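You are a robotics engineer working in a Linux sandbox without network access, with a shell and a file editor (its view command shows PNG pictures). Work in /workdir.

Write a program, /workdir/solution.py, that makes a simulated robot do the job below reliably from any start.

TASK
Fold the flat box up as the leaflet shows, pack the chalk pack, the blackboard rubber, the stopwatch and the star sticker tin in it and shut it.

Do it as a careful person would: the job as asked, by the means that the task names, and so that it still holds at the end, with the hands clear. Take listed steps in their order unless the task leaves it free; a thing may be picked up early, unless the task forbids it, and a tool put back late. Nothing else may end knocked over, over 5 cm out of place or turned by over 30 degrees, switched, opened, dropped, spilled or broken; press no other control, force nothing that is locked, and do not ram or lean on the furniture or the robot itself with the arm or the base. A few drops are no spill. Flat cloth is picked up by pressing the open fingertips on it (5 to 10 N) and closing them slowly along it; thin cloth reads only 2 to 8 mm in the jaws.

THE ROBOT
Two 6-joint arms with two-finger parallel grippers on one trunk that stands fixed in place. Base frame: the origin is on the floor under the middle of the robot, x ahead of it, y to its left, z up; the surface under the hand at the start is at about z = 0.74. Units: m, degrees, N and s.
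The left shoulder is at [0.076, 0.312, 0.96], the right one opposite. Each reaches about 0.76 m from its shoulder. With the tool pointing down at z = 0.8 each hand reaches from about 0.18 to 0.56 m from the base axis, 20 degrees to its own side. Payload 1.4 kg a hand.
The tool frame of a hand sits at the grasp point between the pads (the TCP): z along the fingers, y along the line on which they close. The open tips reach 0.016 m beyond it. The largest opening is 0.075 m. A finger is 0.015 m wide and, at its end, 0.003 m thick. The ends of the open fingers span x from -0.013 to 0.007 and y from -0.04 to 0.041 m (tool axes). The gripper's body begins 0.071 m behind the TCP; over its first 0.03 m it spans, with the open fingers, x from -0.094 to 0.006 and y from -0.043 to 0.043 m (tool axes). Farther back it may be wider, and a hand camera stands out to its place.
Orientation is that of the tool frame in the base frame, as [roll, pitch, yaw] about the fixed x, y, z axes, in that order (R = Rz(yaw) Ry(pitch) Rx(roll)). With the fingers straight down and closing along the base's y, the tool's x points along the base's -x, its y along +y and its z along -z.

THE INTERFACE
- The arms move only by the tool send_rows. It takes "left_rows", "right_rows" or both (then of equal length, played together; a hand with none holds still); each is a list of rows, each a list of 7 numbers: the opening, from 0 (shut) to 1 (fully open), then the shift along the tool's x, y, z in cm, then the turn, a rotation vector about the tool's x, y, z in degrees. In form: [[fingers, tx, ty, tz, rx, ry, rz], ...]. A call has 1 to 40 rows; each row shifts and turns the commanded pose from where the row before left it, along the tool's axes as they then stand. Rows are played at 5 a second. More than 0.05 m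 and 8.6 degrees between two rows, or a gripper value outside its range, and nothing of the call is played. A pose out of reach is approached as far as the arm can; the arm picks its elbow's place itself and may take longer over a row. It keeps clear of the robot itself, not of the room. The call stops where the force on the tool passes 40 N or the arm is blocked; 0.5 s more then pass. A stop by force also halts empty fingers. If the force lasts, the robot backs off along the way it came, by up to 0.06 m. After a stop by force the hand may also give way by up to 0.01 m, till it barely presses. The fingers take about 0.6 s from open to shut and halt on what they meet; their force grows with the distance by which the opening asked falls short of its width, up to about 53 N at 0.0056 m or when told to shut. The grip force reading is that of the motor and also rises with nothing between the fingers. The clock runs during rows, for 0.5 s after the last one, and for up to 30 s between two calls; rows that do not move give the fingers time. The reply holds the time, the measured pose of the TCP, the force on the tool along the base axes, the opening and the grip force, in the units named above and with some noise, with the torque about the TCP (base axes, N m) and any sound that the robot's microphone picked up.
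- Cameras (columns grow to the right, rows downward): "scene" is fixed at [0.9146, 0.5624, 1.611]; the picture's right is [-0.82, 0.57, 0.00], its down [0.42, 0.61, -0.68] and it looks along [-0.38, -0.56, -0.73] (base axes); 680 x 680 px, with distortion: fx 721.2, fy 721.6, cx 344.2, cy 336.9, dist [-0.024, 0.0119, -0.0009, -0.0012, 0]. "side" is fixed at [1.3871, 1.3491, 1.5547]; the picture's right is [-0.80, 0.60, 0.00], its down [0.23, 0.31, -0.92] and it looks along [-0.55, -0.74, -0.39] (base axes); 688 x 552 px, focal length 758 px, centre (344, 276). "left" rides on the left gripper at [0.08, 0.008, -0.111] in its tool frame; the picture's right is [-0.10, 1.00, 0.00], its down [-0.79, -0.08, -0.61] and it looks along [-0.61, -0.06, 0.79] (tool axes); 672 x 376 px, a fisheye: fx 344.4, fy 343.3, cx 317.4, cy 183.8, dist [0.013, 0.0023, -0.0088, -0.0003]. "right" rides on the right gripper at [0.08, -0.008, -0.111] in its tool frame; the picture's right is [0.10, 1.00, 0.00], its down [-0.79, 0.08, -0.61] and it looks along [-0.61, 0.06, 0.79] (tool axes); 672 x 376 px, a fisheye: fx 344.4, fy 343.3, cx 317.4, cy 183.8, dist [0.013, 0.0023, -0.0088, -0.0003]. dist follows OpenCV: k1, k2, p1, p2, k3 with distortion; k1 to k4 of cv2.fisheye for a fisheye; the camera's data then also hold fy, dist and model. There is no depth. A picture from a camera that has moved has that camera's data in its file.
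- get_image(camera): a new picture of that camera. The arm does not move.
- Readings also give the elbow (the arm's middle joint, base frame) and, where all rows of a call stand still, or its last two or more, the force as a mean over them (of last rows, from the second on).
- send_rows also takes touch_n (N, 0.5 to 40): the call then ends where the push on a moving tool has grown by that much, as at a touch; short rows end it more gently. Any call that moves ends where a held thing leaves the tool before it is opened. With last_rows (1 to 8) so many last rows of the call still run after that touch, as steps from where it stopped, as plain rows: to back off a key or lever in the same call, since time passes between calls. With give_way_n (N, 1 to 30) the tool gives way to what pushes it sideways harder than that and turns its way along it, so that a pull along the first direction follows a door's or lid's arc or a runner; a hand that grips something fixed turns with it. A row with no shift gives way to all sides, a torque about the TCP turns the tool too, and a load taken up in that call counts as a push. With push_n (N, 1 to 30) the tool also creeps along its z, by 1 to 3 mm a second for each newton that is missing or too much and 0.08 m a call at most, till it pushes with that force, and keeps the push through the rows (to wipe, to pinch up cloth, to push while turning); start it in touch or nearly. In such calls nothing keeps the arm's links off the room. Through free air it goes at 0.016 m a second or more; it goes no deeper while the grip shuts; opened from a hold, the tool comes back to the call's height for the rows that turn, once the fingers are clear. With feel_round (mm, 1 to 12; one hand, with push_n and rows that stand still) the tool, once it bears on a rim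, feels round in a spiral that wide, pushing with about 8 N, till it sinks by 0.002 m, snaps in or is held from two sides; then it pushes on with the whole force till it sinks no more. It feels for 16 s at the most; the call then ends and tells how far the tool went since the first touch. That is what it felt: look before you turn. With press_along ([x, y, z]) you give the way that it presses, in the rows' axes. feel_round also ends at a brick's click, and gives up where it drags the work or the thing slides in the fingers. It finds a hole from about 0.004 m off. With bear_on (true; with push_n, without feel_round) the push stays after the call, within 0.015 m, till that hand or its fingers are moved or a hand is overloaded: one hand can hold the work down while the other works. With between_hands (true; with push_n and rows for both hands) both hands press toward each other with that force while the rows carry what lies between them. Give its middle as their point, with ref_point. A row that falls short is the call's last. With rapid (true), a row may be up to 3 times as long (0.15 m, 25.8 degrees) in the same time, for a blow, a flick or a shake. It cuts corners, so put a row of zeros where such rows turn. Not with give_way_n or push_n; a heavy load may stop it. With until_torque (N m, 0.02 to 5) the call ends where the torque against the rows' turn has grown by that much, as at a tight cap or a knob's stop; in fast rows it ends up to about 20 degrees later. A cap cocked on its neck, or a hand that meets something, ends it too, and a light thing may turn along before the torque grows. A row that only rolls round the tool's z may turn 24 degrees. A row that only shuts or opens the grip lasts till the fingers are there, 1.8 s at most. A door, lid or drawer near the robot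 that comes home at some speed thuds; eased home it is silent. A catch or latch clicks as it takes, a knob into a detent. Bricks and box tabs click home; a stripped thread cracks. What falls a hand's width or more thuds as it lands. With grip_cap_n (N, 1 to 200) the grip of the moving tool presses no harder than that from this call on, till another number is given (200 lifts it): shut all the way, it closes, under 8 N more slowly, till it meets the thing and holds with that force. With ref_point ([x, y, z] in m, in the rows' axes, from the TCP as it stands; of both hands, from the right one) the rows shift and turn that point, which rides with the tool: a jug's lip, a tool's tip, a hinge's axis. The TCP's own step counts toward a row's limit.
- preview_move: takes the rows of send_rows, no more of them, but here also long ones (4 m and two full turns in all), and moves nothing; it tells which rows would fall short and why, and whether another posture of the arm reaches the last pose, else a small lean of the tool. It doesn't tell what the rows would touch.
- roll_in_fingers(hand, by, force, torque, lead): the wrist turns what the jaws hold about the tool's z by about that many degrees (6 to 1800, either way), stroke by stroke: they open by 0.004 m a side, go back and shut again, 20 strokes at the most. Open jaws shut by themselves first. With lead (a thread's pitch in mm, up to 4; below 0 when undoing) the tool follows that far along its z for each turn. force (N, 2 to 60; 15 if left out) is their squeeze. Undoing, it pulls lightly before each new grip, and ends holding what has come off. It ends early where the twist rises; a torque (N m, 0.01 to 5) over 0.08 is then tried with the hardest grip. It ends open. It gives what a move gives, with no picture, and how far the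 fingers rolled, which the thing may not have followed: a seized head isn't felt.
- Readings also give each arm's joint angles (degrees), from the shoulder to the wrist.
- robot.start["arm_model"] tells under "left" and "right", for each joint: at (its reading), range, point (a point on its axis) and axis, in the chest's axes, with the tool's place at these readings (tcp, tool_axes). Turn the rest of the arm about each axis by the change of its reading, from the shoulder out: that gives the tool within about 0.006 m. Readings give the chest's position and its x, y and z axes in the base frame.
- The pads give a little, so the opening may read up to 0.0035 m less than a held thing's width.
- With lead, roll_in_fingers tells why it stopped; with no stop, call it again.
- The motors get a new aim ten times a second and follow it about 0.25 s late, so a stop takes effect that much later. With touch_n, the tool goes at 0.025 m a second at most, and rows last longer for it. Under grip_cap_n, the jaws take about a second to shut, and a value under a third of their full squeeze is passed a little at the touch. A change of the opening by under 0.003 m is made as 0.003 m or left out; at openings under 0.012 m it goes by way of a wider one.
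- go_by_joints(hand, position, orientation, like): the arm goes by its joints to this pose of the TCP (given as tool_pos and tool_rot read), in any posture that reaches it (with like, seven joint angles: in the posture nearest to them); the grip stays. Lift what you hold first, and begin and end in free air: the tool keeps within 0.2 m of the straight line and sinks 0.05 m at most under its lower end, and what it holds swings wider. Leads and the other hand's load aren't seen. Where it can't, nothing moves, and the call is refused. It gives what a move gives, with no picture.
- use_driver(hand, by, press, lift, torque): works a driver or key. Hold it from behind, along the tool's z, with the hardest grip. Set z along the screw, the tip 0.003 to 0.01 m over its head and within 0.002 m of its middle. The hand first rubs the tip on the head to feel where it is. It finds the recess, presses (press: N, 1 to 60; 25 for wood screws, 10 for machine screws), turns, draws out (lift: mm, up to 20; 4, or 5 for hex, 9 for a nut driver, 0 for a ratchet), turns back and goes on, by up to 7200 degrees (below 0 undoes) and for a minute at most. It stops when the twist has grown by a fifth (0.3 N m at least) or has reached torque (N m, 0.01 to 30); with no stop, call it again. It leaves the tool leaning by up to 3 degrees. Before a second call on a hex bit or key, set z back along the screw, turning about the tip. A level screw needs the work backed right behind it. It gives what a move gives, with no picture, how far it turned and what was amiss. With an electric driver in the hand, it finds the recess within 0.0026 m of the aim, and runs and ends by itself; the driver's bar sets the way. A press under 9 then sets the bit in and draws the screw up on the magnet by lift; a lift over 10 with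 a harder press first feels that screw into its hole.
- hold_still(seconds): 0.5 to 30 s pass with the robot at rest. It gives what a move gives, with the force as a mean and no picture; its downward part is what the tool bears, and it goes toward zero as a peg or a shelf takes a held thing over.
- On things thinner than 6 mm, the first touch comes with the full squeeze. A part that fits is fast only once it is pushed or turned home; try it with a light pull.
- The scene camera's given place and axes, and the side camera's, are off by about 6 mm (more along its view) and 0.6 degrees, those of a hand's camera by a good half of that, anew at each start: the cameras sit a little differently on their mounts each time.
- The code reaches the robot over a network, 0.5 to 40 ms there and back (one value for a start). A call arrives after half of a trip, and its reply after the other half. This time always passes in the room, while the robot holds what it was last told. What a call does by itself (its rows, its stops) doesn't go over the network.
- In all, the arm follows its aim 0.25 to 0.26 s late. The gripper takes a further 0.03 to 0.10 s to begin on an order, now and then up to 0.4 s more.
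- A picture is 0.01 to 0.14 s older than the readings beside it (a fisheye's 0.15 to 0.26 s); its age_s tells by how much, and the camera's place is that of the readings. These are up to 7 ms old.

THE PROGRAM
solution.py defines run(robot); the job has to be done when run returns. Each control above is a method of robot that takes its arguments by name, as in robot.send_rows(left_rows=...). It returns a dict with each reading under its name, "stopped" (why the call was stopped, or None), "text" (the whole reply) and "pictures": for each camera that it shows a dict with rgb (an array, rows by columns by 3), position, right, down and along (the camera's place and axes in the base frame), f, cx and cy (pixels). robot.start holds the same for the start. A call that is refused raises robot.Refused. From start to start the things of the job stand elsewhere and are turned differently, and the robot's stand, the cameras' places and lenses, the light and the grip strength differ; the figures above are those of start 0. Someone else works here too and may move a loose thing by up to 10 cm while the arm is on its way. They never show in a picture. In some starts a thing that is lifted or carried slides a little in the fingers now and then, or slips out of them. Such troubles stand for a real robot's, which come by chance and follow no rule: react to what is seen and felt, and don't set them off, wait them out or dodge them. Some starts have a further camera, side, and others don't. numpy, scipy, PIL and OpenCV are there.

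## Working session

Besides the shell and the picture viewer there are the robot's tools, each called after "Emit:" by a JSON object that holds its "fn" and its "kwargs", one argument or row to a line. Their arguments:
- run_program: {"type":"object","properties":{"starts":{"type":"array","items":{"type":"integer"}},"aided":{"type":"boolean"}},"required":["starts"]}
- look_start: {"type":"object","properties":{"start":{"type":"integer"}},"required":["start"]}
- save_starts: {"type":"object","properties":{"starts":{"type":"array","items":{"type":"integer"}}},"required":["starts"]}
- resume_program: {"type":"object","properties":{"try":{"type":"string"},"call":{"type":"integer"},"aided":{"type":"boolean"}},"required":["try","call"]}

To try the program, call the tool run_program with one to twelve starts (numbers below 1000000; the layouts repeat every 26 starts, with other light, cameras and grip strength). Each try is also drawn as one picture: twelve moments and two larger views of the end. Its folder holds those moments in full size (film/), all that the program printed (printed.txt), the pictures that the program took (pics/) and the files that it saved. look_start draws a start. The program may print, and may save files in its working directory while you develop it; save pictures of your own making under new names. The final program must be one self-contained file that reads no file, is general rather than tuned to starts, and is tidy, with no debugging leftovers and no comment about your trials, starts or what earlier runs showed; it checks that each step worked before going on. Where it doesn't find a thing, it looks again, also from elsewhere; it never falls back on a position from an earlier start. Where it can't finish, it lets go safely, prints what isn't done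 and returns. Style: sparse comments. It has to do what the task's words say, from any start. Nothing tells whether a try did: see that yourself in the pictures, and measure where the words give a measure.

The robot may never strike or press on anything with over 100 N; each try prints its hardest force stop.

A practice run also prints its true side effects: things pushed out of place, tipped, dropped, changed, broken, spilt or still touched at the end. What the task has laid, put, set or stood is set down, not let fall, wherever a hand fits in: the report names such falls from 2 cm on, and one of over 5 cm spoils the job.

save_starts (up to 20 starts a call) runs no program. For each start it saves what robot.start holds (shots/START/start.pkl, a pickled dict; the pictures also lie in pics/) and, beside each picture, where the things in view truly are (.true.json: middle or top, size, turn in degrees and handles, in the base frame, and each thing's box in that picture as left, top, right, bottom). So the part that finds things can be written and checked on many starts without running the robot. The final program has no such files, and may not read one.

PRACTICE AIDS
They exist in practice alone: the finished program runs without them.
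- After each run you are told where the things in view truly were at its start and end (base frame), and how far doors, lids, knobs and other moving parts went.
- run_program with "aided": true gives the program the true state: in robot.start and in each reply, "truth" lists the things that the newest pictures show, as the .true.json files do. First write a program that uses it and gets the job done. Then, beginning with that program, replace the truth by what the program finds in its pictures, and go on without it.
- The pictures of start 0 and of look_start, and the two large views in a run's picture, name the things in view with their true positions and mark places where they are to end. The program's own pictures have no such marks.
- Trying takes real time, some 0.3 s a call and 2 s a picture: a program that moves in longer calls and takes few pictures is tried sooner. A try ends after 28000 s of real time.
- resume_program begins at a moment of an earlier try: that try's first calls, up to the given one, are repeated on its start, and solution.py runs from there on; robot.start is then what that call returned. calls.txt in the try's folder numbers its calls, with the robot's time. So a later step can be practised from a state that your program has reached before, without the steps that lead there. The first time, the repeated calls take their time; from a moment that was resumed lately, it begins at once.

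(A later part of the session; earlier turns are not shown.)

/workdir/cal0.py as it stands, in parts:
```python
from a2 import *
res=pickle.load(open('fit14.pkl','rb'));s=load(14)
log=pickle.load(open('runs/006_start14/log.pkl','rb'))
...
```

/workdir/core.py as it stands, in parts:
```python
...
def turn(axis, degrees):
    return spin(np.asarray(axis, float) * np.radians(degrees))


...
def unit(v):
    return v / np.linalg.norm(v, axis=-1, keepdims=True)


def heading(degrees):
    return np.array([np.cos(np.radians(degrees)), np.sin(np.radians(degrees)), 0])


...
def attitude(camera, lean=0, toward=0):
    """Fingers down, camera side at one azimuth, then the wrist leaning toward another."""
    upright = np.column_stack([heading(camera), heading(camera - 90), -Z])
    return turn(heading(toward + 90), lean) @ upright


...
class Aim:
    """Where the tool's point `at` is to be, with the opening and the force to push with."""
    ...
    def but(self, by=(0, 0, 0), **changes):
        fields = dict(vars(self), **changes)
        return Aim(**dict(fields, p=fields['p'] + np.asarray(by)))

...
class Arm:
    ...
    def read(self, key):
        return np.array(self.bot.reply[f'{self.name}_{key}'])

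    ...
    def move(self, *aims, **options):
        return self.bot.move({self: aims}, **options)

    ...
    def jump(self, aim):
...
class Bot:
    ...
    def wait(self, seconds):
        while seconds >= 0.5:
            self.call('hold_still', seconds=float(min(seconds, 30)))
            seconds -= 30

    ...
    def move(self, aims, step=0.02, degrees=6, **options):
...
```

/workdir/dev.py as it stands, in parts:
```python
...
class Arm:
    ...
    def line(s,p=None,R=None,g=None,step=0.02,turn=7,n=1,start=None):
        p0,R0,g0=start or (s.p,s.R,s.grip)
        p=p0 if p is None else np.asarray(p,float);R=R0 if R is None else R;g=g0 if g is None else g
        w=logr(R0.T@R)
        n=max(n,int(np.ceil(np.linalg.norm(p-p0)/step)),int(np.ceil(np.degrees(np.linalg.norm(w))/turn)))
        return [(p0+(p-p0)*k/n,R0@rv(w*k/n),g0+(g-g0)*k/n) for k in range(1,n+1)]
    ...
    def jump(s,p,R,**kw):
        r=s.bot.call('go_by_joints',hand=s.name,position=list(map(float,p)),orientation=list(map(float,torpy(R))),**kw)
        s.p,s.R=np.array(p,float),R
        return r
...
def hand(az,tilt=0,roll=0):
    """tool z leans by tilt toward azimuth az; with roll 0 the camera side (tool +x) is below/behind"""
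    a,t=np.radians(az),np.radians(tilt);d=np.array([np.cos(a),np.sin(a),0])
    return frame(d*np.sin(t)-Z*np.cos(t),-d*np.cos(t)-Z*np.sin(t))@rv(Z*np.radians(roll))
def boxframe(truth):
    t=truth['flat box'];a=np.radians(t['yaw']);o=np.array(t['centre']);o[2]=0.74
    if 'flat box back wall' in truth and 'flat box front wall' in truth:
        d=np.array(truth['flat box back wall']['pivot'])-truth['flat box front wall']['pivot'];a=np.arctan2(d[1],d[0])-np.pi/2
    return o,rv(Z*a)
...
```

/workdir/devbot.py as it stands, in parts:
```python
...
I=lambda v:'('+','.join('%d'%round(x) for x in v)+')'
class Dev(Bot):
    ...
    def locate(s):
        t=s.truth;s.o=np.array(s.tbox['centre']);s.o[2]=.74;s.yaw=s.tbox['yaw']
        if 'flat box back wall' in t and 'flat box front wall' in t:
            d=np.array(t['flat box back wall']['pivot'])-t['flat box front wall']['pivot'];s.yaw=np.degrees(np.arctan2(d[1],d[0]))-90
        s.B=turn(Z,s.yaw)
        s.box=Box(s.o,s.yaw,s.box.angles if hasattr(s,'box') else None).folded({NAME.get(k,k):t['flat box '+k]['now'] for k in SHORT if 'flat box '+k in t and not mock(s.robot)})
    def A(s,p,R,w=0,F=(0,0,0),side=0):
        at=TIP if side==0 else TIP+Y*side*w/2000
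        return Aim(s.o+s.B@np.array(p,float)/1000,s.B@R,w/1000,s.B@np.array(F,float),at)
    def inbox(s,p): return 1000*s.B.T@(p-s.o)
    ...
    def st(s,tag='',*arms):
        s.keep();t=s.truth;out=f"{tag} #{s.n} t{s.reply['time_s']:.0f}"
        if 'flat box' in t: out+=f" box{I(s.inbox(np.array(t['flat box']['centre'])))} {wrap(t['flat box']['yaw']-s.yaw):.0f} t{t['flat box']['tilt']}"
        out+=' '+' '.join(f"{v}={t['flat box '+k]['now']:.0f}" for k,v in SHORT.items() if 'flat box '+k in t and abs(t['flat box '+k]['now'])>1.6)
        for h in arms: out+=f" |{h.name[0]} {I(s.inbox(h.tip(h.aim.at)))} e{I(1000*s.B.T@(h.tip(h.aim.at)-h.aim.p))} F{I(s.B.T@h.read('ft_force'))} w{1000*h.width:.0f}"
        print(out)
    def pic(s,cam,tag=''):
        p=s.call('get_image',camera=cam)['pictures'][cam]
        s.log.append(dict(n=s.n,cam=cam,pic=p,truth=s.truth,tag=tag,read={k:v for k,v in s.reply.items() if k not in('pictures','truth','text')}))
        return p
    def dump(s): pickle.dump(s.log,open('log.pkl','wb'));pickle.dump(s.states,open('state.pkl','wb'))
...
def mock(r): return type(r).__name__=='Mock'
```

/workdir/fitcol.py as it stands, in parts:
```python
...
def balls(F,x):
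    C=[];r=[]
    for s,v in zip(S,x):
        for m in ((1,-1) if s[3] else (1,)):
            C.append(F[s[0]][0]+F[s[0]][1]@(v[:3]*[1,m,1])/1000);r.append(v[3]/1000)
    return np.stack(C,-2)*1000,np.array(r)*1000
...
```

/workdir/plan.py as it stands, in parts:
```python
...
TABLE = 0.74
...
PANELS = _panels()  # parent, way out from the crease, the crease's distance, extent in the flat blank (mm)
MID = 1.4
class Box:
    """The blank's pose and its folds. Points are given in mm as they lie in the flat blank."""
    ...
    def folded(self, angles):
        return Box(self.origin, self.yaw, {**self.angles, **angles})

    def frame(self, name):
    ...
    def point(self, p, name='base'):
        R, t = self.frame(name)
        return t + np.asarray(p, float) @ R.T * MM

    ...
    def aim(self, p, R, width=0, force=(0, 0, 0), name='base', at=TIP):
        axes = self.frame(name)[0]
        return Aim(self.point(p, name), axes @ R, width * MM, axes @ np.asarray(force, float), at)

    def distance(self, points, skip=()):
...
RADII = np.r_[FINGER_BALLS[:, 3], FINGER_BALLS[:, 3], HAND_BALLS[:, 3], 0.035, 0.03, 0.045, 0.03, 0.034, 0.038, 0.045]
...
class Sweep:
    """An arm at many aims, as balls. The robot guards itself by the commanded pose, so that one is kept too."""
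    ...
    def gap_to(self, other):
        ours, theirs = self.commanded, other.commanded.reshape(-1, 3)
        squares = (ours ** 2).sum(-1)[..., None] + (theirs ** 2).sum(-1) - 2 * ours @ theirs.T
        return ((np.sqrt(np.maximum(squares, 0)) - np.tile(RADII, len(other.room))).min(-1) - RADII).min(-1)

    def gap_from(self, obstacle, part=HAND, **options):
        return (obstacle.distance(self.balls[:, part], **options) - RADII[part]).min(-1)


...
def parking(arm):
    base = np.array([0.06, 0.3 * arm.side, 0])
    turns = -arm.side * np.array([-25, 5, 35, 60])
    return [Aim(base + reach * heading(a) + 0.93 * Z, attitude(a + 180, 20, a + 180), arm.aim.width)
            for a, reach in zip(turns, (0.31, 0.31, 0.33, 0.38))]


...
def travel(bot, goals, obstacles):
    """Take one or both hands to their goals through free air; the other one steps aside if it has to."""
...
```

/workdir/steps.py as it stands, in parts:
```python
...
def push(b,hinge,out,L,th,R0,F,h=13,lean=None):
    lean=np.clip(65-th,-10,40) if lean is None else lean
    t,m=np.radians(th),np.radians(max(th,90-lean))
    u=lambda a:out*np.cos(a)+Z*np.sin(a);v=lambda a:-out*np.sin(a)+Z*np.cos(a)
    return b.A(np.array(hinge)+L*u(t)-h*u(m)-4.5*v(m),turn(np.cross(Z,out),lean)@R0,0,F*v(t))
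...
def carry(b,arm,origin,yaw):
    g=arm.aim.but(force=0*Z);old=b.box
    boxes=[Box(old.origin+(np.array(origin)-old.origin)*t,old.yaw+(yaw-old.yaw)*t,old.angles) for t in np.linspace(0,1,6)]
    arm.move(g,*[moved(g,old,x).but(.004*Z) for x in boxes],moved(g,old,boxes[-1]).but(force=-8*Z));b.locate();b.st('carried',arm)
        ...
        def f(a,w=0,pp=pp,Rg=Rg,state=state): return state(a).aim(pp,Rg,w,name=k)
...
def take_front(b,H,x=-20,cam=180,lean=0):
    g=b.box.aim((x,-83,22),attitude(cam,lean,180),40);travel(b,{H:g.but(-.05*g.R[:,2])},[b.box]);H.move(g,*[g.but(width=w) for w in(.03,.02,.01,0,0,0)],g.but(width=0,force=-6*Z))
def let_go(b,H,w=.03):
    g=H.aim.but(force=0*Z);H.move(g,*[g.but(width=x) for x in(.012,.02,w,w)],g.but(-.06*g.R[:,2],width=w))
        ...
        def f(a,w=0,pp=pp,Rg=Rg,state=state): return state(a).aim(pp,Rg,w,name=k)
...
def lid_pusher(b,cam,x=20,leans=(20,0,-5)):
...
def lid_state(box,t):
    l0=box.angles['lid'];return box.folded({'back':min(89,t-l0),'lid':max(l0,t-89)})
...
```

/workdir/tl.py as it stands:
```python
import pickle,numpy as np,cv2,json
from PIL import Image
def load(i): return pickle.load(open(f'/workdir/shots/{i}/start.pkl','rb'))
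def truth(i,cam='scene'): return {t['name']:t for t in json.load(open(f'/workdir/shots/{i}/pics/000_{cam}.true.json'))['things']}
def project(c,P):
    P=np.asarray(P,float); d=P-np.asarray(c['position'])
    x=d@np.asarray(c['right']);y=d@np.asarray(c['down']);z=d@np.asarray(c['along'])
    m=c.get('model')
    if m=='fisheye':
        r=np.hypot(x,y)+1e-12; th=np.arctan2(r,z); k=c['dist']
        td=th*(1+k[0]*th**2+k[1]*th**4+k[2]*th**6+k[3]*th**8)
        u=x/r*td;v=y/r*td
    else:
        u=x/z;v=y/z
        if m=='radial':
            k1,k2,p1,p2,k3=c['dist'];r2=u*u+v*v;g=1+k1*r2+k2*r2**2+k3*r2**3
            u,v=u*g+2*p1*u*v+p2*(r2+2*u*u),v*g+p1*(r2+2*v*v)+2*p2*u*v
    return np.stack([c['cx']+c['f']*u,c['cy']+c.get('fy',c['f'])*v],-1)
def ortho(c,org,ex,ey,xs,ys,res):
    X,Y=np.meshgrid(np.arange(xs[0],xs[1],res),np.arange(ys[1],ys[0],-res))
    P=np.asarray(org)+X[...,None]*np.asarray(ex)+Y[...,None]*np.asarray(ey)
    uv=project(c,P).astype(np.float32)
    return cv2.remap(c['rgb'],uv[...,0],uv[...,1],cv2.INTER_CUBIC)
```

```bash
cd /workdir; cat > /tmp/w.py <<'E'
import sys;sys.path.insert(0,'/workdir')
from tl import *
from dev import *
res=pickle.load(open('fit14.pkl','rb'));o,B=boxframe(truth(14))
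best=[]
for i,(e,c,m) in enumerate(res):
    for sx in(1,-1):
        P=o+B@np.array([sx*.118,.16,.003]);uv=project(c,P);d=np.linalg.norm(P-c['position'])
        if 40<uv[0]<630 and 40<uv[1]<250: best.append((d,i,sx))
best.sort();ims=[]
for d,i,sx in best[:3]:
    c=res[i][1];im=ortho(c,o+Z*.0028,B[:,0]*sx,B[:,1],(.08,.16),(.12,.31),.00033).copy()
    im=np.clip((im.astype(float)-im.mean())*2.5+128,0,255).astype(np.uint8)
    for x in range(80,160,10): cv2.line(im,(int((x-80)/.33),0),(int((x-80)/.33),6),(255,0,0));
    for y in range(120,310,10): cv2.line(im,(0,int((310-y)/.33)),(6,int((310-y)/.33)),(255,0,0));cv2.putText(im,str(y),(8,int((310-y)/.33)+3),0,.3,(0,0,255))
    ims.append(im);print(d,i,sx)
Image.fromarray(np.hstack(ims)).save('v/a.png')
E
python /tmp/w.py
```

```text
0.24139207180266117 12 1
0.24636878541470808 0 -1
0.2558464232878556 26 1
```

View /workdir/v/a.png

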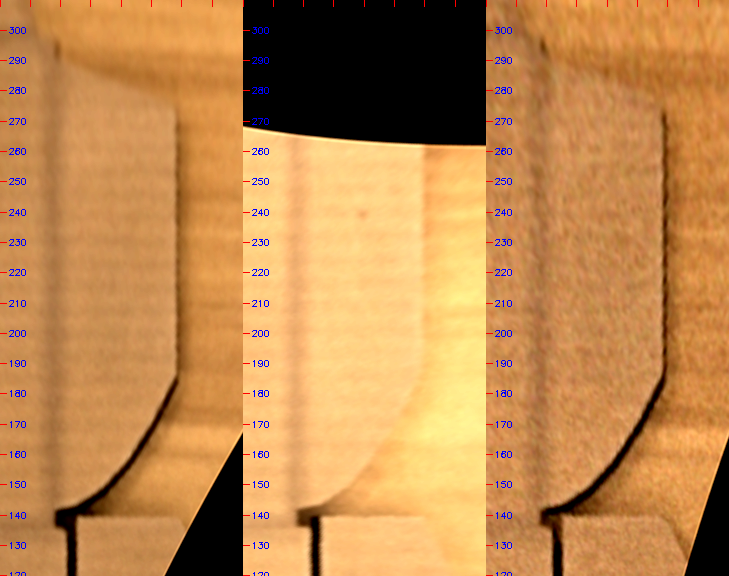

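```bash
cd /workdir
python - <<'E'
from tl import *
N=['chalk pack','blackboard rubber','stopwatch','star sticker tin']
for i in range(26):
    t={}
    for c in('side','left','right','scene'):
        try: t.update(truth(i,c))
        except Exception: pass
    s=f'{i:2d}'
    for n in N:
        if n not in t: s+=' | ?';continue
        c=t[n]['centre'];d=[np.hypot(c[0]-.06,c[1]-y) for y in(.3,-.3)];k=int(np.argmin(d));az=np.degrees(np.arctan2(c[1]-(.3,-.3)[k],c[0]-.06))
        s+=f" | {c[0]:.2f} {c[1]:5.2f} {'LR'[k]}{d[k]:.2f} {(t[n]['yaw']-az+90)%180-90:4.0f}"
    print(s)
print(t['stopwatch'],t['chalk pack'])
E
```

```text
 0 | 0.55  0.17 L0.50   60 | 0.61  0.10 L0.58   58 | 0.63  0.25 L0.57   57 | 0.69  0.18 L0.64   38
 1 | 0.65 -0.05 R0.64   -1 | 0.62  0.04 L0.62   40 | 0.55 -0.09 R0.53    5 | 0.52  0.00 L0.54   37
 2 | 0.56  0.03 L0.57  -59 | 0.66  0.04 L0.65  -70 | 0.56  0.15 L0.53  -63 | 0.66  0.15 L0.62   89
 3 | 0.57  0.11 L0.55  -30 | 0.65  0.16 L0.60  -45 | 0.51  0.20 L0.46  -31 | 0.59  0.25 L0.53  -64
 4 | 0.68  0.26 L0.62  -84 | 0.58  0.26 L0.52   90 | 0.67  0.14 L0.63  -67 | 0.58  0.15 L0.54  -89
 5 | 0.52  0.03 L0.54   78 | 0.59 -0.04 R0.59   15 | 0.60  0.11 L0.58   74 | 0.67  0.04 L0.66   53
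 6 | 0.56  0.21 L0.50  -80 | 0.46  0.22 L0.41  -86 | 0.55  0.10 L0.53  -61 | 0.46  0.11 L0.44  -82
 7 | 0.55  0.15 L0.51  -83 | 0.64  0.13 L0.60   89 | 0.57  0.26 L0.51  -89 | 0.66  0.23 L0.61   67
 8 | 0.50  0.19 L0.45   54 | 0.55  0.12 L0.53   53 | 0.59  0.26 L0.53   51 | 0.64  0.19 L0.59   33
 9 | 0.54  0.07 L0.53   74 | 0.61  0.01 L0.62   70 | 0.62  0.15 L0.58   71 | 0.69  0.09 L0.66   50
10 | 0.53  0.15 L0.49   63 | 0.47  0.22 L0.42   50 | 0.45  0.08 L0.45   83 | 0.39  0.15 L0.36   53
11 | 0.56  0.07 L0.55   29 | 0.55  0.16 L0.51   13 | 0.45  0.06 L0.45   43 | 0.44  0.16 L0.41    7
12 | 0.66  0.18 L0.61  -18 | 0.61  0.10 L0.58  -17 | 0.75  0.12 L0.72   -8 | 0.70  0.04 L0.69  -26
13 | 0.63  0.17 L0.58   32 | 0.66  0.08 L0.63   32 | 0.74  0.20 L0.68   34 | 0.76  0.11 L0.73   16
14 | 0.49  0.11 L0.47   75 | 0.56  0.05 L0.56   71 | 0.56  0.20 L0.51   70 | 0.63  0.13 L0.60   49
15 | 0.55  0.13 L0.52   12 | 0.54  0.04 L0.55   15 | 0.67  0.11 L0.64   17 | 0.65  0.02 L0.65    1
16 | 0.54  0.22 L0.49   12 | 0.55  0.12 L0.52   15 | 0.66  0.22 L0.60   17 | 0.66  0.12 L0.62    1
17 | 0.55  0.08 L0.54   80 | 0.63  0.02 L0.63   75 | 0.62  0.17 L0.57   76 | 0.69  0.11 L0.66   55
18 | 0.41  0.56 L0.44  -22 | 0.43  0.47 L0.41  -17 | 0.52  0.59 L0.54  -10 | 0.54  0.49 L0.51  -25
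19 | 0.66  0.13 L0.63  -26 | 0.73  0.20 L0.68  -40 | 0.58  0.21 L0.53  -25 | 0.65  0.27 L0.59  -57
20 | 0.61 -0.09 R0.59   83 | 0.70 -0.07 R0.68   77 | 0.59  0.03 L0.59  -41 | 0.68  0.04 L0.67  -71
21 | 0.65  0.28 L0.59  -42 | 0.59  0.22 L0.53  -42 | 0.73  0.20 L0.68  -29 | 0.66  0.14 L0.62  -47
22 | 0.41  0.23 L0.36  -42 | 0.34  0.18 L0.30  -36 | 0.48  0.14 L0.45  -25 | 0.40  0.09 L0.40  -39
23 | 0.54  0.17 L0.50   54 | 0.60  0.09 L0.58   53 | 0.63  0.23 L0.58   52 | 0.69  0.16 L0.64   34
24 | 0.38  0.21 L0.33   36 | 0.41  0.12 L0.39   40 | 0.49  0.24 L0.43   35 | 0.52  0.15 L0.48   20
25 | 0.62  0.11 L0.59   72 | 0.55  0.17 L0.51   62 | 0.55  0.02 L0.56  -90 | 0.48  0.09 L0.47   63
{'name': 'stopwatch', 'centre': [0.552, 0.024, 0.753], 'size': [0.05, 0.058, 0.018], 'yaw': -119.0, 'tilt': 0, 'foot_top_z': [0.744, 0.762], 'box': [275, 439, 315, 474]} {'name': 'chalk pack', 'centre': [0.623, 0.113, 0.754], 'size': [0.088, 0.048, 0.02], 'yaw': -126.0, 'tilt': 0, 'foot_top_z': [0.744, 0.764], 'box': [224, 483, 285, 554]}
```

```bash
cd /workdir
cat >> steps.py <<'E'
def clamp_aim(box,s,t,wing,F,cam,back,gap=0,along=100,out=20):
    k='right wing' if s>0 else 'left wing';f=lid_state(box,t).folded({k:wing});n=-f.frame(k)[0][:,2];A=f.frame('lid')[0]
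    z=box.R@unit(np.array([-s*np.tan(np.radians(out)),np.tan(np.radians(back)),-1]))
    x=unit(np.cross(n,z));x*=np.sign(x@box.R@Y)*cam
    tip=f.point((s*(97.5+15),136.1+along,-2.5-gap),k)
    drive=A[:,2]*np.interp(t,[50,90,130],[0,1,1.7])-A[:,1]*np.interp(t,[50,75,120,135],[0,2,2,1.2])
    return Aim(tip,np.column_stack([x,np.cross(z,x),z]),0,(-n*F+drive)*(F>0))
def clamp_plan(b,box):
    t0=box.angles['back']+box.angles['lid'];plan={}
    for arm,s in((b.left,-1),(b.right,1)):
        best=[];w0=box.angles['right wing' if s>0 else 'left wing']
        for cam in(1,-1):
          for out in(20,30):
            for b0,b1 in[(b0,b1) for b0 in(0,15,30,42) for b1 in(0,10,20) if b1<=b0]:
                at=lambda t,wing,F,gap=0,cam=cam,b0=b0,b1=b1,s=s,out=out:clamp_aim(box,s,t,wing,F,cam,np.interp(t,[t0,140],[b0,b1]),gap,out=out)
                S=Sweep(arm,[at(t0,w0,0,25)]+[at(t,92,10) for t in np.linspace(t0,158,6)])
                best.append((min(S.room.min(),.02)-(b0+b1+out)*5e-5,at,(arm.name,cam,out,b0,b1,round(1000*S.room.min()))))
        plan[arm]=max(best,key=lambda x:x[0])
    return plan
def clamp_lid(b):
    L,R=b.left,b.right;box=b.box;t0=box.angles['back']+box.angles['lid'];plan=clamp_plan(b,box);print([p[2] for p in plan.values()])
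    at={a:p[1] for a,p in plan.items()};w0={L:box.angles['left wing'],R:box.angles['right wing']}
    travel(b,{a:at[a](t0,w0[a],0,25) for a in at},[box])
    b.move({a:[at[a](t0,w0[a],0,6),at[a](t0,w0[a],0),at[a](t0,80,4),at[a](t0,88,8),at[a](t0,90,10)] for a in at},step=.03);b.st('clamp',L,R)
    for T in([60,70,80],[90,100,110],[118,126],[134],[142],[150],[158]):
        b.move({a:[at[a](t,np.interp(t,[110,126],[90,96]),np.interp(t,[110,126,142,158],[10,12,12,9])) for t in T] for a in at},step=.04);b.st(str(T[-1]),L,R)
    b.pic('scene')
    b.move({a:[at[a](158,90,0),at[a](158,90,0,20),at[a](158,90,0,20).but(.06*Z)] for a in at});b.st('off');b.wait(5);b.pic('scene');b.st('later')
E
cat > e10.py <<'E'
def run(robot):
    b=Dev(robot,14,471,'048_start14');L,R=b.left,b.right;A=b.A
    try:
        b.box=b.box.folded({'left side':90,'right side':90,'front':90,'top':81,'inner':99,**{k:89 for k in PANELS if 'ear' in k},'back':34,'lid':13,'right wing':74,'left wing':66,'tuck':71})
        if mock(robot):
            L.jump(b.box.aim((-34,-83,22),attitude(180),0));L.aim.width=0;R.jump(parking(R)[1])
            for x,y in((.3,-.1),(.33,-.12),(.36,-.12)):
                for yaw in(-125,-110,-100,-90,-80): print(x,y,yaw,[p[2][1:] for p in clamp_plan(b,Box((x,y,.74),yaw,b.box.angles)).values()])
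        carry(b,L,(.32,-.11,.74),-95)
        if mock(robot): b.box=Box((.32,-.11,.74),-95,b.box.angles);b.locate=lambda:0
        let_go(b,L);b.pic('scene');b.locate();clamp_lid(b)
    finally: b.dump()
E
cat core.py plan.py devbot.py steps.py e10.py > solution.py; python mock.py 14 .343 -.131 -125 | cut -c1-150
```

```text
0.3 -0.1 -125 [(-1, 20, 42, 0, 52), (-1, 20, 0, 0, -3)]
0.3 -0.1 -110 [(-1, 20, 30, 0, 68), (-1, 20, 0, 0, 15)]
0.3 -0.1 -100 [(-1, 20, 15, 0, 37), (-1, 20, 0, 0, 29)]
0.3 -0.1 -90 [(-1, 30, 0, 0, 46), (-1, 20, 0, 0, 41)]
0.3 -0.1 -80 [(-1, 20, 0, 0, 67), (-1, 20, 15, 0, 59)]
0.33 -0.12 -125 [(-1, 20, 42, 0, 6), (-1, 20, 0, 0, 8)]
0.33 -0.12 -110 [(-1, 30, 30, 0, 20), (-1, 20, 0, 0, 27)]
0.33 -0.12 -100 [(-1, 20, 30, 0, 68), (-1, 20, 0, 0, 42)]
0.33 -0.12 -90 [(-1, 20, 15, 0, 45), (-1, 20, 0, 0, 20)]
0.33 -0.12 -80 [(-1, 20, 0, 0, 36), (-1, 20, 15, 0, 60)]
0.36 -0.12 -125 [(-1, 20, 42, 0, -87), (-1, 20, 0, 0, 21)]
0.36 -0.12 -110 [(-1, 20, 42, 0, 53), (-1, 20, 0, 0, 41)]
0.36 -0.12 -100 [(-1, 20, 30, 0, 34), (-1, 20, 0, 0, 29)]
0.36 -0.12 -90 [(-1, 30, 15, 0, 32), (-1, 20, 15, 0, 66)]
0.36 -0.12 -80 [(-1, 30, 0, 0, 32), (-1, 20, 15, 0, 31)]
carried; [('left', -1, 20, 15, 0, 34), ('right', -1, 20, 0, 0, 41)]
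clamp; 80; 110; 126; 134; 142; 150; 158; off; later; MOCK END 27.799999999999997
```

Emit:
{"fn": "resume_program", "kwargs": {
  "try": "048_start14",
  "call": 471,
  "aided": true
}}

```text
start 14: the program ran to its end; ended at 1130 s after 32 calls; force stops 0; side effects: none; picture: runs/050_start14/film.png
truly, at the start (base frame, m): flat box middle [0.364, -0.112, 0.741], turned -132.0 degrees; chalk pack middle [0.488, 0.113, 0.754], turned 51.0 degrees; flat box inside top [0.366, -0.113, 0.743], turned -132.0 degrees; blackboard rubber middle [0.558, 0.051, 0.754], turned 44.0 degrees; stopwatch middle [0.563, 0.197, 0.753], turned 58.0 degrees; star sticker tin middle [0.633, 0.132, 0.753], turned 33.0 degrees; flat box front wall middle [0.282, -0.038, 0.741], turned to -0.0 degrees (shut 90.0, open 0.0); flat box right side middle [0.28, -0.206, 0.741], turned to 0.0 degrees (shut 90.0, open 0.0); flat box wall top middle [0.261, -0.019, 0.741], turned to -0.0 degrees (shut 90.0, open 0.0); flat box left front ear middle [0.365, 0.057, 0.741], turned to -0.0 degrees (shut 90.0, open 0.0); flat box right front ear middle [0.196, -0.131, 0.741], turned to -0.0 degrees (shut 90.0, open 0.0); flat box inner wall middle [0.241, -0.001, 0.741], turned to -0.0 degrees (shut 90.0, open 0.0); flat box back wall middle [0.447, -0.187, 0.741], turned to -0.0 degrees (shut 90.0, open 0.0); flat box left side middle [0.449, -0.018, 0.741], turned to 0.0 degrees (shut 90.0, open 0.0); flat box right back ear middle [0.362, -0.28, 0.741], turned to 0.0 degrees (shut 90.0, open 0.0); desk things tray middle [0.558, 0.119, 0.746], turned 48.0 degrees
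truly, at the end (base frame, m): flat box middle [0.199, -0.078, 0.741], turned -98.0 degrees; chalk pack middle [0.488, 0.113, 0.754], turned 51.0 degrees; flat box inside top [0.201, -0.078, 0.743], turned -98.0 degrees; blackboard rubber middle [0.558, 0.051, 0.754], turned 44.0 degrees; stopwatch middle [0.563, 0.197, 0.753], turned 58.0 degrees; star sticker tin middle [0.633, 0.132, 0.753], turned 33.0 degrees; flat box right lid wing middle [0.365, -0.203, 0.835], turned to 76.4 degrees (shut 90.0, open 0.0); flat box left lid wing middle [0.394, 0.001, 0.834], turned to 67.0 degrees (shut 90.0, open 0.0); flat box left back ear middle [0.291, -0.016, 0.766], turned to 90.0 degrees (shut 90.0, open 0.0); flat box right back ear middle [0.271, -0.163, 0.766], turned to 90.0 degrees (shut 90.0, open 0.0); flat box lid middle [0.388, -0.104, 0.819], turned to 12.4 degrees (shut 90.0, open 0.0); flat box left side middle [0.213, 0.023, 0.766], turned to 90.2 degrees (shut 90.0, open 0.0); flat box lid flap middle [0.442, -0.111, 0.891], turned to 70.6 degrees (shut 90.0, open 0.0); flat box right side middle [0.185, -0.179, 0.766], turned to 89.8 degrees (shut 90.0, open 0.0); flat box back wall middle [0.306, -0.093, 0.753], turned to 28.6 degrees (shut 90.0, open 0.0); flat box left front ear middle [0.126, 0.005, 0.766], turned to 89.6 degrees (shut 90.0, open 0.0)
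truly, parts that move: flat box front wall turns from 90 (shut) to 0 (open) degrees: -0 at the start, -0 to 90.4 on the way, 89.5 at the end; flat box right side turns from 90 (shut) to 0 (open) degrees: 0 at the start, 0 to 89.8 on the way, 89.8 at the end; flat box wall top turns from 90 (shut) to 0 (open) degrees: -0 at the start, -0 to 83.1 on the way, 82.7 at the end; flat box left front ear turns from 90 (shut) to 0 (open) degrees: -0 at the start, -0 to 89.9 on the way, 89.6 at the end; flat box right front ear turns from 90 (shut) to 0 (open) degrees: -0 at the start, -0 to 89.9 on the way, 89.6 at the end; flat box inner wall turns from 90 (shut) to 0 (open) degrees: -0 at the start, -0 to 97.6 on the way, 96.4 at the end; flat box back wall turns from 90 (shut) to 0 (open) degrees: -0 at the start, -0 to 60.7 on the way, 28.6 at the end; flat box left side turns from 90 (shut) to 0 (open) degrees: 0 at the start, 0 to 90.2 on the way, 90.2 at the end
  box moved 473 (-9,-29,1) (4,-118,18) (103,105,187)
carried #473 t1100 box(0,0,1) -1 t0 Ls=90 Rs=90 LF=90 RF=90 LB=90 F=90 T=83 I=98 B=33 Rw=74 |l (-33,-84,18) e(-2,-2,-4) F(-5,-2,8) w9
[('left', -1, 30, 15, 0, 46), ('right', -1, 20, 0, 0, 41)]
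  box moved 484 (-3,-4,2) (-99,183,111) (97,182,105)
clamp #484 t1115 box(-3,-4,2) 0 t0 Ls=90 Rs=90 LB=90 RB=90 B=34 lid=13 tuck=71 Lw=108 Rw=91 |l (-99,183,111) e(2,-4,0) F(-5,9,1) w0 |r (97,182,105) e(-5,-5,-6) F(8,5,-1) w0
  box moved 486 (10,-65,11) (-99,93,135) (97,98,143)
80 #486 t1116 box(10,-65,11) 1 t5 Ls=90 Rs=90 LB=90 RB=90 B=45 lid=13 tuck=71 Lw=107 Rw=92 |l (-99,93,135) e(2,-15,-13) F(-5,8,2) w0 |r (97,98,143) e(-5,-10,-5) F(7,7,0) w0
  box moved 488 (4,-71,5) (-94,26,140) (98,44,141)
110 #488 t1117 box(4,-71,5) 2 t2 Ls=90 Rs=90 LF=90 LB=90 RB=90 B=61 lid=24 tuck=71 Lw=109 Rw=94 |l (-94,26,140) e(7,-14,0) F(-4,5,1) w0 |r (98,44,141) e(-3,5,1) F(7,8,1) w0
  box moved 490 (1,-81,1) (-82,12,132) (85,23,130)
126 #490 t1119 box(1,-81,1) 1 t0 Ls=90 Rs=90 LF=90 LB=90 RB=90 B=54 lid=20 tuck=71 Lw=114 Rw=113 |l (-82,12,132) e(18,-4,9) F(-2,7,1) w0 |r (85,23,130) e(-14,7,7) F(6,6,0) w0
  box moved 492 (-1,-92,2) (-72,4,129) (77,11,122)
134 #492 t1120 box(-1,-92,2) 1 t0 Ls=90 Rs=90 LF=90 LB=90 RB=90 B=47 lid=17 tuck=71 Lw=108 Rw=108 |l (-72,4,129) e(28,-3,17) F(-2,2,2) w0 |r (77,11,122) e(-23,4,10) F(2,7,0) w0
  box moved 494 (0,-99,1) (-70,-1,120) (75,5,112)
142 #494 t1120 box(0,-99,1) 1 t0 Ls=90 Rs=90 RF=90 LB=90 RB=90 B=43 lid=17 tuck=71 Lw=108 Rw=105 |l (-70,-1,120) e(30,0,19) F(-4,-1,2) w0 |r (75,5,112) e(-25,6,11) F(3,5,-1) w0
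  box moved 496 (-13,-114,1) (-70,-6,105) (77,-3,96)
150 #496 t1121 box(-13,-114,1) -2 t0 Ls=90 Rs=90 LF=90 LB=90 RB=90 B=35 lid=14 tuck=71 Lw=81 Rw=95 |l (-70,-6,105) e(30,1,17) F(-1,1,2) w0 |r (77,-3,96) e(-22,4,8) F(3,-1,3) w0
  box moved 498 (-17,-124,2) (-73,-7,92) (79,-8,82)
158 #498 t1122 box(-17,-124,2) -3 t0 Ls=90 Rs=90 LF=90 LB=90 RB=90 B=30 lid=14 tuck=71 Lw=80 Rw=93 |l (-73,-7,92) e(27,4,17) F(-1,0,3) w0 |r (79,-8,82) e(-21,3,7) F(1,1,2) w0
off #501 t1124 box(-16,-127,1) -2 t0 Ls=90 Rs=90 LF=90 LB=90 RB=90 B=29 lid=12 tuck=71 Lw=67 Rw=76
later #503 t1130 box(-16,-127,1) -2 t0 Ls=90 Rs=90 LF=90 LB=90 RB=90 B=29 lid=12 tuck=71 Lw=67 Rw=76
```

```bash
cd /workdir
cat > scan4.py <<'E'
exec(open('core.py').read()+open('plan.py').read())
import sys
class A:
    def __init__(s,side,name): s.side,s.name=side,name
    def motor_joints(s,q): return q
L,R=A(1,'L'),A(-1,'R')
base={'left side':90,'right side':90,'front':90,'top':81,'inner':99,**{k:89 for k in PANELS if 'ear' in k},'back':38,'lid':6}
BODY=[5,6,7,8,9]+list(range(15,35))
def face_grip(k,p,e,t,flip):
    out=PANELS[k][1];z=-(out*np.sin(np.radians(t))+e*np.cos(np.radians(t)));y=flip*Z
    return np.array([*p,MID]),np.column_stack([np.cross(y,z),y,z])
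def score(arm,box,k,a0,T,dl,p,t,flip):
    pp,Rg=face_grip(k,p,Y,t,flip);st=[{k:a,'back':38+l} for a,l in zip(np.linspace(a0,T,5),np.linspace(0,dl,5))]+[{k:T*.59}]
    bs=[box.folded(s) for s in st];aims=[b.aim(pp,Rg,0.,name=k) for b in bs];aims+=[aims[0].but(-.03*aims[0].R[:,2],width=.04)]
    S=Sweep(arm,aims);m=S.room.min()
    if m<.006: return m
    own=min((b.distance(S.balls[i,BODY],skip=(k,))-RADII[BODY]).min() for i,b in enumerate(bs))
    return min(m,own+.006)
def top(arm,box,k,a0):
    sx=1 if 'right' in k else -1;res=(0,'')
    for t in(40,55,70,90,110):
      for f in(1,-1):
        for dl in(0,-25,25,45):
          for T in range(max(res[0]+10,a0+40),161,10):
            if score(arm,box,k,a0,T,dl,(sx*126,255),t,f)<.006: break
            res=(T,f't{t}{"+" if f>0 else "-"}/{dl}')
    return f'{res[0]:3d} {res[1]:9s}'
if __name__=='__main__':
  for x,y in((.3,-.08),(.34,-.13)):
    for yaw in(-165,-150,-135,-120,-105,-90,-75,-60):
        box=Box((x,y,TABLE),yaw).folded(base);s=f'{yaw:4d} {x} {y}'
        for k in('right wing','left wing'):
            s+=f' |{k[0]}w'
            for arm in(R,L): s+=f' {arm.name}:'+top(arm,box,k,0)+top(arm,box,k,60)
        print(s)
E
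python scan4.py
```

```text
-165 0.3 -0.08 |rw R:  0          110 t40+/0    L:  0            0           |lw R:  0            0           L:  0            0          
-150 0.3 -0.08 |rw R:110 t40+/0   130 t55+/0    L:  0            0           |lw R:  0            0           L:  0          150 t110-/0  
-135 0.3 -0.08 |rw R:120 t55+/0   120 t55+/0    L:  0            0           |lw R:  0            0           L:  0          150 t110-/0  
-120 0.3 -0.08 |rw R:  0          130 t55+/25   L:  0            0           |lw R:  0            0           L:  0          140 t90-/25  
-105 0.3 -0.08 |rw R:  0          130 t55+/25   L:  0            0           |lw R:  0            0           L:  0          130 t70-/25  
 -90 0.3 -0.08 |rw R:  0          140 t55+/25   L:  0            0           |lw R:  0          150 t110-/0   L:120 t90-/25  130 t55-/45  
 -75 0.3 -0.08 |rw R:  0          150 t70+/25   L:  0            0           |lw R:  0          150 t110-/0   L:110 t55-/25  110 t40-/25  
 -60 0.3 -0.08 |rw R:  0          150 t70+/25   L:  0            0           |lw R:  0          150 t90-/0    L:110 t40-/25  110 t40-/25  
-165 0.34 -0.13 |rw R:110 t40+/0   130 t55+/0    L:  0            0           |lw R:  0            0           L:  0            0          
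-150 0.34 -0.13 |rw R:110 t40+/0   120 t55+/0    L:  0            0           |lw R:  0            0           L:  0            0          
-135 0.34 -0.13 |rw R:120 t70+/0   130 t55+/25   L:  0            0           |lw R:  0            0           L:  0          150 t110-/25 
-120 0.34 -0.13 |rw R:  0          130 t55+/25   L:  0            0           |lw R:  0            0           L:  0          140 t110-/25 
-105 0.34 -0.13 |rw R:  0          140 t55+/25   L:  0            0           |lw R:  0            0           L:  0          130 t110-/25 
 -90 0.34 -0.13 |rw R:  0          150 t70+/45   L:  0            0           |lw R:  0          150 t110-/0   L:120 t90-/25  120 t70-/45  
 -75 0.34 -0.13 |rw R:  0          150 t70+/25   L:  0            0           |lw R:  0          150 t90-/0    L:110 t70-/25  110 t55-/45  
 -60 0.34 -0.13 |rw R:  0          150 t90+/0    L:  0            0           |lw R:  0          150 t90-/0    L:100 t40-/25  100 t40-/25  
```

```bash
cd /workdir; cat > scan5.py <<'E'
exec(open('scan4.py').read().split('def score')[0])
import itertools
FRONT=('front','top','inner','left front ear','right front ear')
def search(arm,other,k,c,T=152,extra={}):
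    sx=1 if 'right' in k else -1;out=[]
    y0s,y1s=((-150,-140,-130,-120),(-100,-90,-80)) if sx>0 else((-80,-90,-100),(-120,-130,-140,-150))
    for y0,y1,t,dl,yy in itertools.product(y0s,y1s,(45,55,65,75,90,100,110),(-20,0,20,40),(225,255)):
        pp,Rg=face_grip(k,(sx*125,yy),Y,t,sx);u=np.linspace(0,1,6)
        bs=[Box((*c,TABLE),y0+(y1-y0)*v,{**dict.fromkeys(PANELS,0.),**base,**extra,k:T*v,'back':38+dl*min(1,2*v)}) for v in u]
        bs.append(bs[-1].folded({k:T*.59,'back':38}))
        aims=[b.aim(pp,Rg,0.,name=k) for b in bs];aims+=[a.but(-.03*a.R[:,2],width=.045) for a in(aims[0],aims[-1])]
        S=Sweep(arm,aims);m=S.room.min()
        if m<0: continue
        own=min((b.distance(S.balls[i,BODY],skip=(k,))-RADII[BODY]).min() for i,b in enumerate(bs))
        best=(-1,)
        for x,cam,l in itertools.product((-60,-30,0,30,60),(0,180),(-25,0,25)):
            h=[b.aim((x,-83,24),attitude(cam,l,0),9) for b in bs];W=Sweep(other,h)
            if W.room.min()<0 or Sweep(other,h[:1]).gap_from(bs[0],skip=FRONT)[0]<.006: continue
            g=min(Sweep(other,[h[i]]).gap_to(Sweep(arm,[aims[i]]))[0] for i in(0,3,4,5,6))
            best=max(best,(min(g-.015,W.room.min()),x,cam,l))
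        out.append((round(1000*min(m,best[0])),round(1000*m),round(1000*own),y0,y1,t,dl,yy,best[1:]))
    out.sort(reverse=True);print(k,c,len(out));[print('  ',o) for o in out[:4]]
for c in((.3,-.1),(.33,-.14),(.32,-.18),(.37,-.14)):
    search(R,L,'right wing',c);search(L,R,'left wing',c,extra={'right wing':90})
E
time python scan5.py
```

```text
right wing (0.3, -0.1) 19
   (-4, 13, -22, -140, -100, 45, 40, 225, (-60, 180, -25))
   (-6, 9, -22, -130, -100, 45, 40, 225, (-60, 180, -25))
   (-10, 17, -22, -140, -90, 45, 40, 225, (-60, 180, -25))
   (-11, 9, -22, -130, -90, 45, 40, 225, (-60, 180, -25))
left wing (0.3, -0.1) 14
   (-46, 12, 10, -90, -140, 90, 20, 225, (60, 0, -25))
   (-50, 12, 10, -90, -150, 90, 20, 225, (60, 0, -25))
   (-56, 12, -1, -90, -150, 90, 40, 225, (30, 0, -25))
   (-56, 2, -15, -90, -130, 90, 40, 225, (0, 0, 0))
right wing (0.33, -0.14) 20
   (14, 19, -10, -140, -80, 65, 20, 225, (-60, 180, -25))
   (14, 14, 1, -140, -80, 75, 20, 255, (-60, 180, -25))
   (9, 11, 2, -140, -80, 65, 20, 255, (-60, 180, -25))
   (8, 13, -17, -140, -80, 55, 20, 225, (-60, 180, -25))
left wing (0.33, -0.14) 5
   (-50, 3, 5, -100, -140, 100, 40, 255, (30, 0, -25))
   (-50, 2, 5, -90, -140, 100, 40, 255, (30, 0, -25))
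   (-56, 2, -8, -80, -130, 90, 40, 225, (60, 0, -25))
   (-56, 2, -8, -90, -130, 90, 40, 225, (60, 0, -25))
right wing (0.32, -0.18) 3
   (2, 2, -8, -140, -80, 65, 20, 225, (0, 180, -25))
   (2, 2, -13, -140, -90, 65, 20, 225, (-60, 180, -25))
   (2, 2, -16, -140, -100, 65, 20, 225, (-60, 180, -25))
left wing (0.32, -0.18) 0
right wing (0.37, -0.14) 17
   (16, 17, 2, -140, -80, 75, 20, 255, (-60, 180, -25))
   (11, 17, -8, -140, -80, 65, 20, 225, (-60, 180, -25))
   (4, 4, 2, -150, -80, 75, 20, 255, (-60, 180, -25))
   (3, 17, -7, -140, -80, 75, 20, 225, (-60, 180, -25))
left wing (0.37, -0.14) 0
real	0m11.107s
user	0m11.200s
sys	0m0.044s
```

```bash
cd /workdir
cat >> steps.py <<'E'
class Block:
    def __init__(s,centre,yaw,size): s.centre,s.yaw,s.size=np.array(centre,float),yaw,np.array(size,float);s.R=turn(Z,yaw)
    def distance(s,p): return np.linalg.norm(np.maximum(np.abs((p-s.centre)@s.R)-s.size/2,0),axis=-1)
SLOTS={'star sticker tin':(56,36),'stopwatch':(54,-28),'blackboard rubber':(-37,37),'chalk pack':(-37,-30)}
def pack_item(b,name,things):
    L=b.left;it=things[name];box=b.box;round_=name in('star sticker tin',);w=it.size[1] if name!='stopwatch' else .05;c=[]
    e0=it.yaw+(90 if name=='stopwatch' else 0);others=[o for k,o in things.items() if k!=name]
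    for de in(range(0,360,30) if round_ else(0,180) if name!='stopwatch' else(-30,0,30,150,180,210)):
      for lam in(-15,0,10,20,28):
        for sg in(0,-8,8,-14,14):
          for pc in(0,180):
            bottom=it.centre-Z*it.size[2]/2;h=.006+abs(sg)*.0003
            pick=Aim(bottom+h*Z,turn(heading(e0+de),sg)@attitude(e0+de,lam,e0+de),w+.016)
            put=box.aim((*SLOTS[name],3.5+1000*h),attitude(pc,lam,pc),1000*w+7)
            c.append((pick,put,abs(sg)*4e-4+abs(lam)*5e-5,(de,lam,sg,pc)))
    A=Sweep(L,[x[0] for x in c]);B=Sweep(L,[x[1] for x in c]);U=Sweep(L,[x[0].but(.07*Z) for x in c]);V=Sweep(L,[x[1].but(.07*Z) for x in c])
    m=np.min([A.room,B.room,U.room,V.room,B.gap_from(box)+.006]+[S.gap_from(o)+.006 for o in others for S in(A,B)],0)
    j=np.argmax(np.minimum(m,.012)-[x[2] for x in c]);pick,put=c[j][:2];print(name,c[j][3],round(1000*m[j]),round(1000*B.gap_from(box)[j]))
    travel(b,{L:pick.but(.07*Z)},[box]);L.move(pick.but(.02*Z),pick,pick,step=.015)
    L.move(*[pick.but(width=0)]*8,grip_cap_n=12);b.st('grip',L);print(L.read('gripper_force'))
    up=put.but(.062*Z,width=0);L.move(pick.but(.04*Z,width=0),pick.but(.065*Z,width=0),up,step=.03,degrees=8);L.move(put.but(.01*Z,width=0),put.but(width=0),put.but(width=0),step=.015);b.st('put',L)
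    L.move(put,put,put,put.but(.07*Z),step=.015)
    things[name]=Block(box.point((*SLOTS[name],3+500*it.size[2])),box.yaw,(max(it.size[:2]),w,it.size[2]))
def precrease(b,top=133):
    L,R=b.left,b.right;best=[]
    for cam in(0,180):
        at,t0=lid_pusher(b,cam,50,(25,0,-5));S=Sweep(R,[at(t0,15).but(.04*Z)]+[at(t) for t in np.linspace(t0,top,6)])
        best.append((min(S.room.min(),S.gap_to(Sweep(L,[L.aim])).min()-.01),cam,at))
    m,cam,at=max(best,key=lambda x:x[0]);print(cam,round(m*1000))
    travel(b,{R:at(t0,15).but(.04*Z)},[b.box]);R.move(at(t0,15),*[at(t,0,2) for t in np.linspace(t0,top,12)]);b.pic('scene');b.st('top',R);b.wait(25)
    R.move(*[at(t,0,1) for t in np.linspace(top,80,8)],at(70),at(65,10),at(65,10).but(.05*Z));b.pic('scene');b.locate();b.st('off')
E
cat > e10.py <<'E'
def run(robot):
    b=Dev(robot,14,473,'050_start14');L,R=b.left,b.right;A=b.A
    try:
        b.box=b.box.folded({'left side':90,'right side':90,'front':90,'top':81,'inner':99,**{k:89 for k in PANELS if 'ear' in k},'back':34,'lid':13,'right wing':74,'left wing':66,'tuck':71})
        if mock(robot):
            L.jump(b.box.aim((-34,-83,22),attitude(180),0));L.aim.width=0;R.jump(parking(R)[1])
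        let_go(b,L);take_front(b,L,-55,180,35);b.st('held',L)
        precrease(b);let_go(b,L)
        if mock(robot): b.box=b.box.folded({'back':52,'lid':26})
        travel(b,{R:parking(R)[0]},[b.box]);b.pic('scene');b.locate();b.st('free')
        things={k:Block(b.truth[k]['centre'],b.truth[k]['yaw'],b.truth[k]['size']) for k in SLOTS}
        for k in SLOTS: pack_item(b,k,things)
        L.move(L.aim,grip_cap_n=200);travel(b,{L:parking(L)[1]},[b.box]);b.pic('scene');b.locate();b.st('packed');print([I(b.inbox(np.array(b.truth[k]['centre']))) for k in SLOTS if k in b.truth])
    finally: b.dump()
E
cat core.py plan.py devbot.py steps.py e10.py > solution.py; python mock.py 14 .315 -.108 -95 | cut -c1-150
```

```text
held; 180 11
top; off; free; star sticker tin (120, 28, 0, 180) 7 1
  REACH left row 15 / 16 [0.63  0.125 0.836] [ 17.  68.  34.  49.  85. -11.] -0.0
grip; 0.0
put; stopwatch (-30, 10, 0, 180) 9 3
grip; 0.0
put; blackboard rubber (0, 0, -8, 180) 14 8
grip; 0.0
put; chalk pack (0, 10, 0, 180) 8 2
grip; 0.0
put; packed; ['(-267,296,13)', '(-325,220,13)', '(-180,228,14)', '(-235,153,14)']
MOCK END 137.6
```

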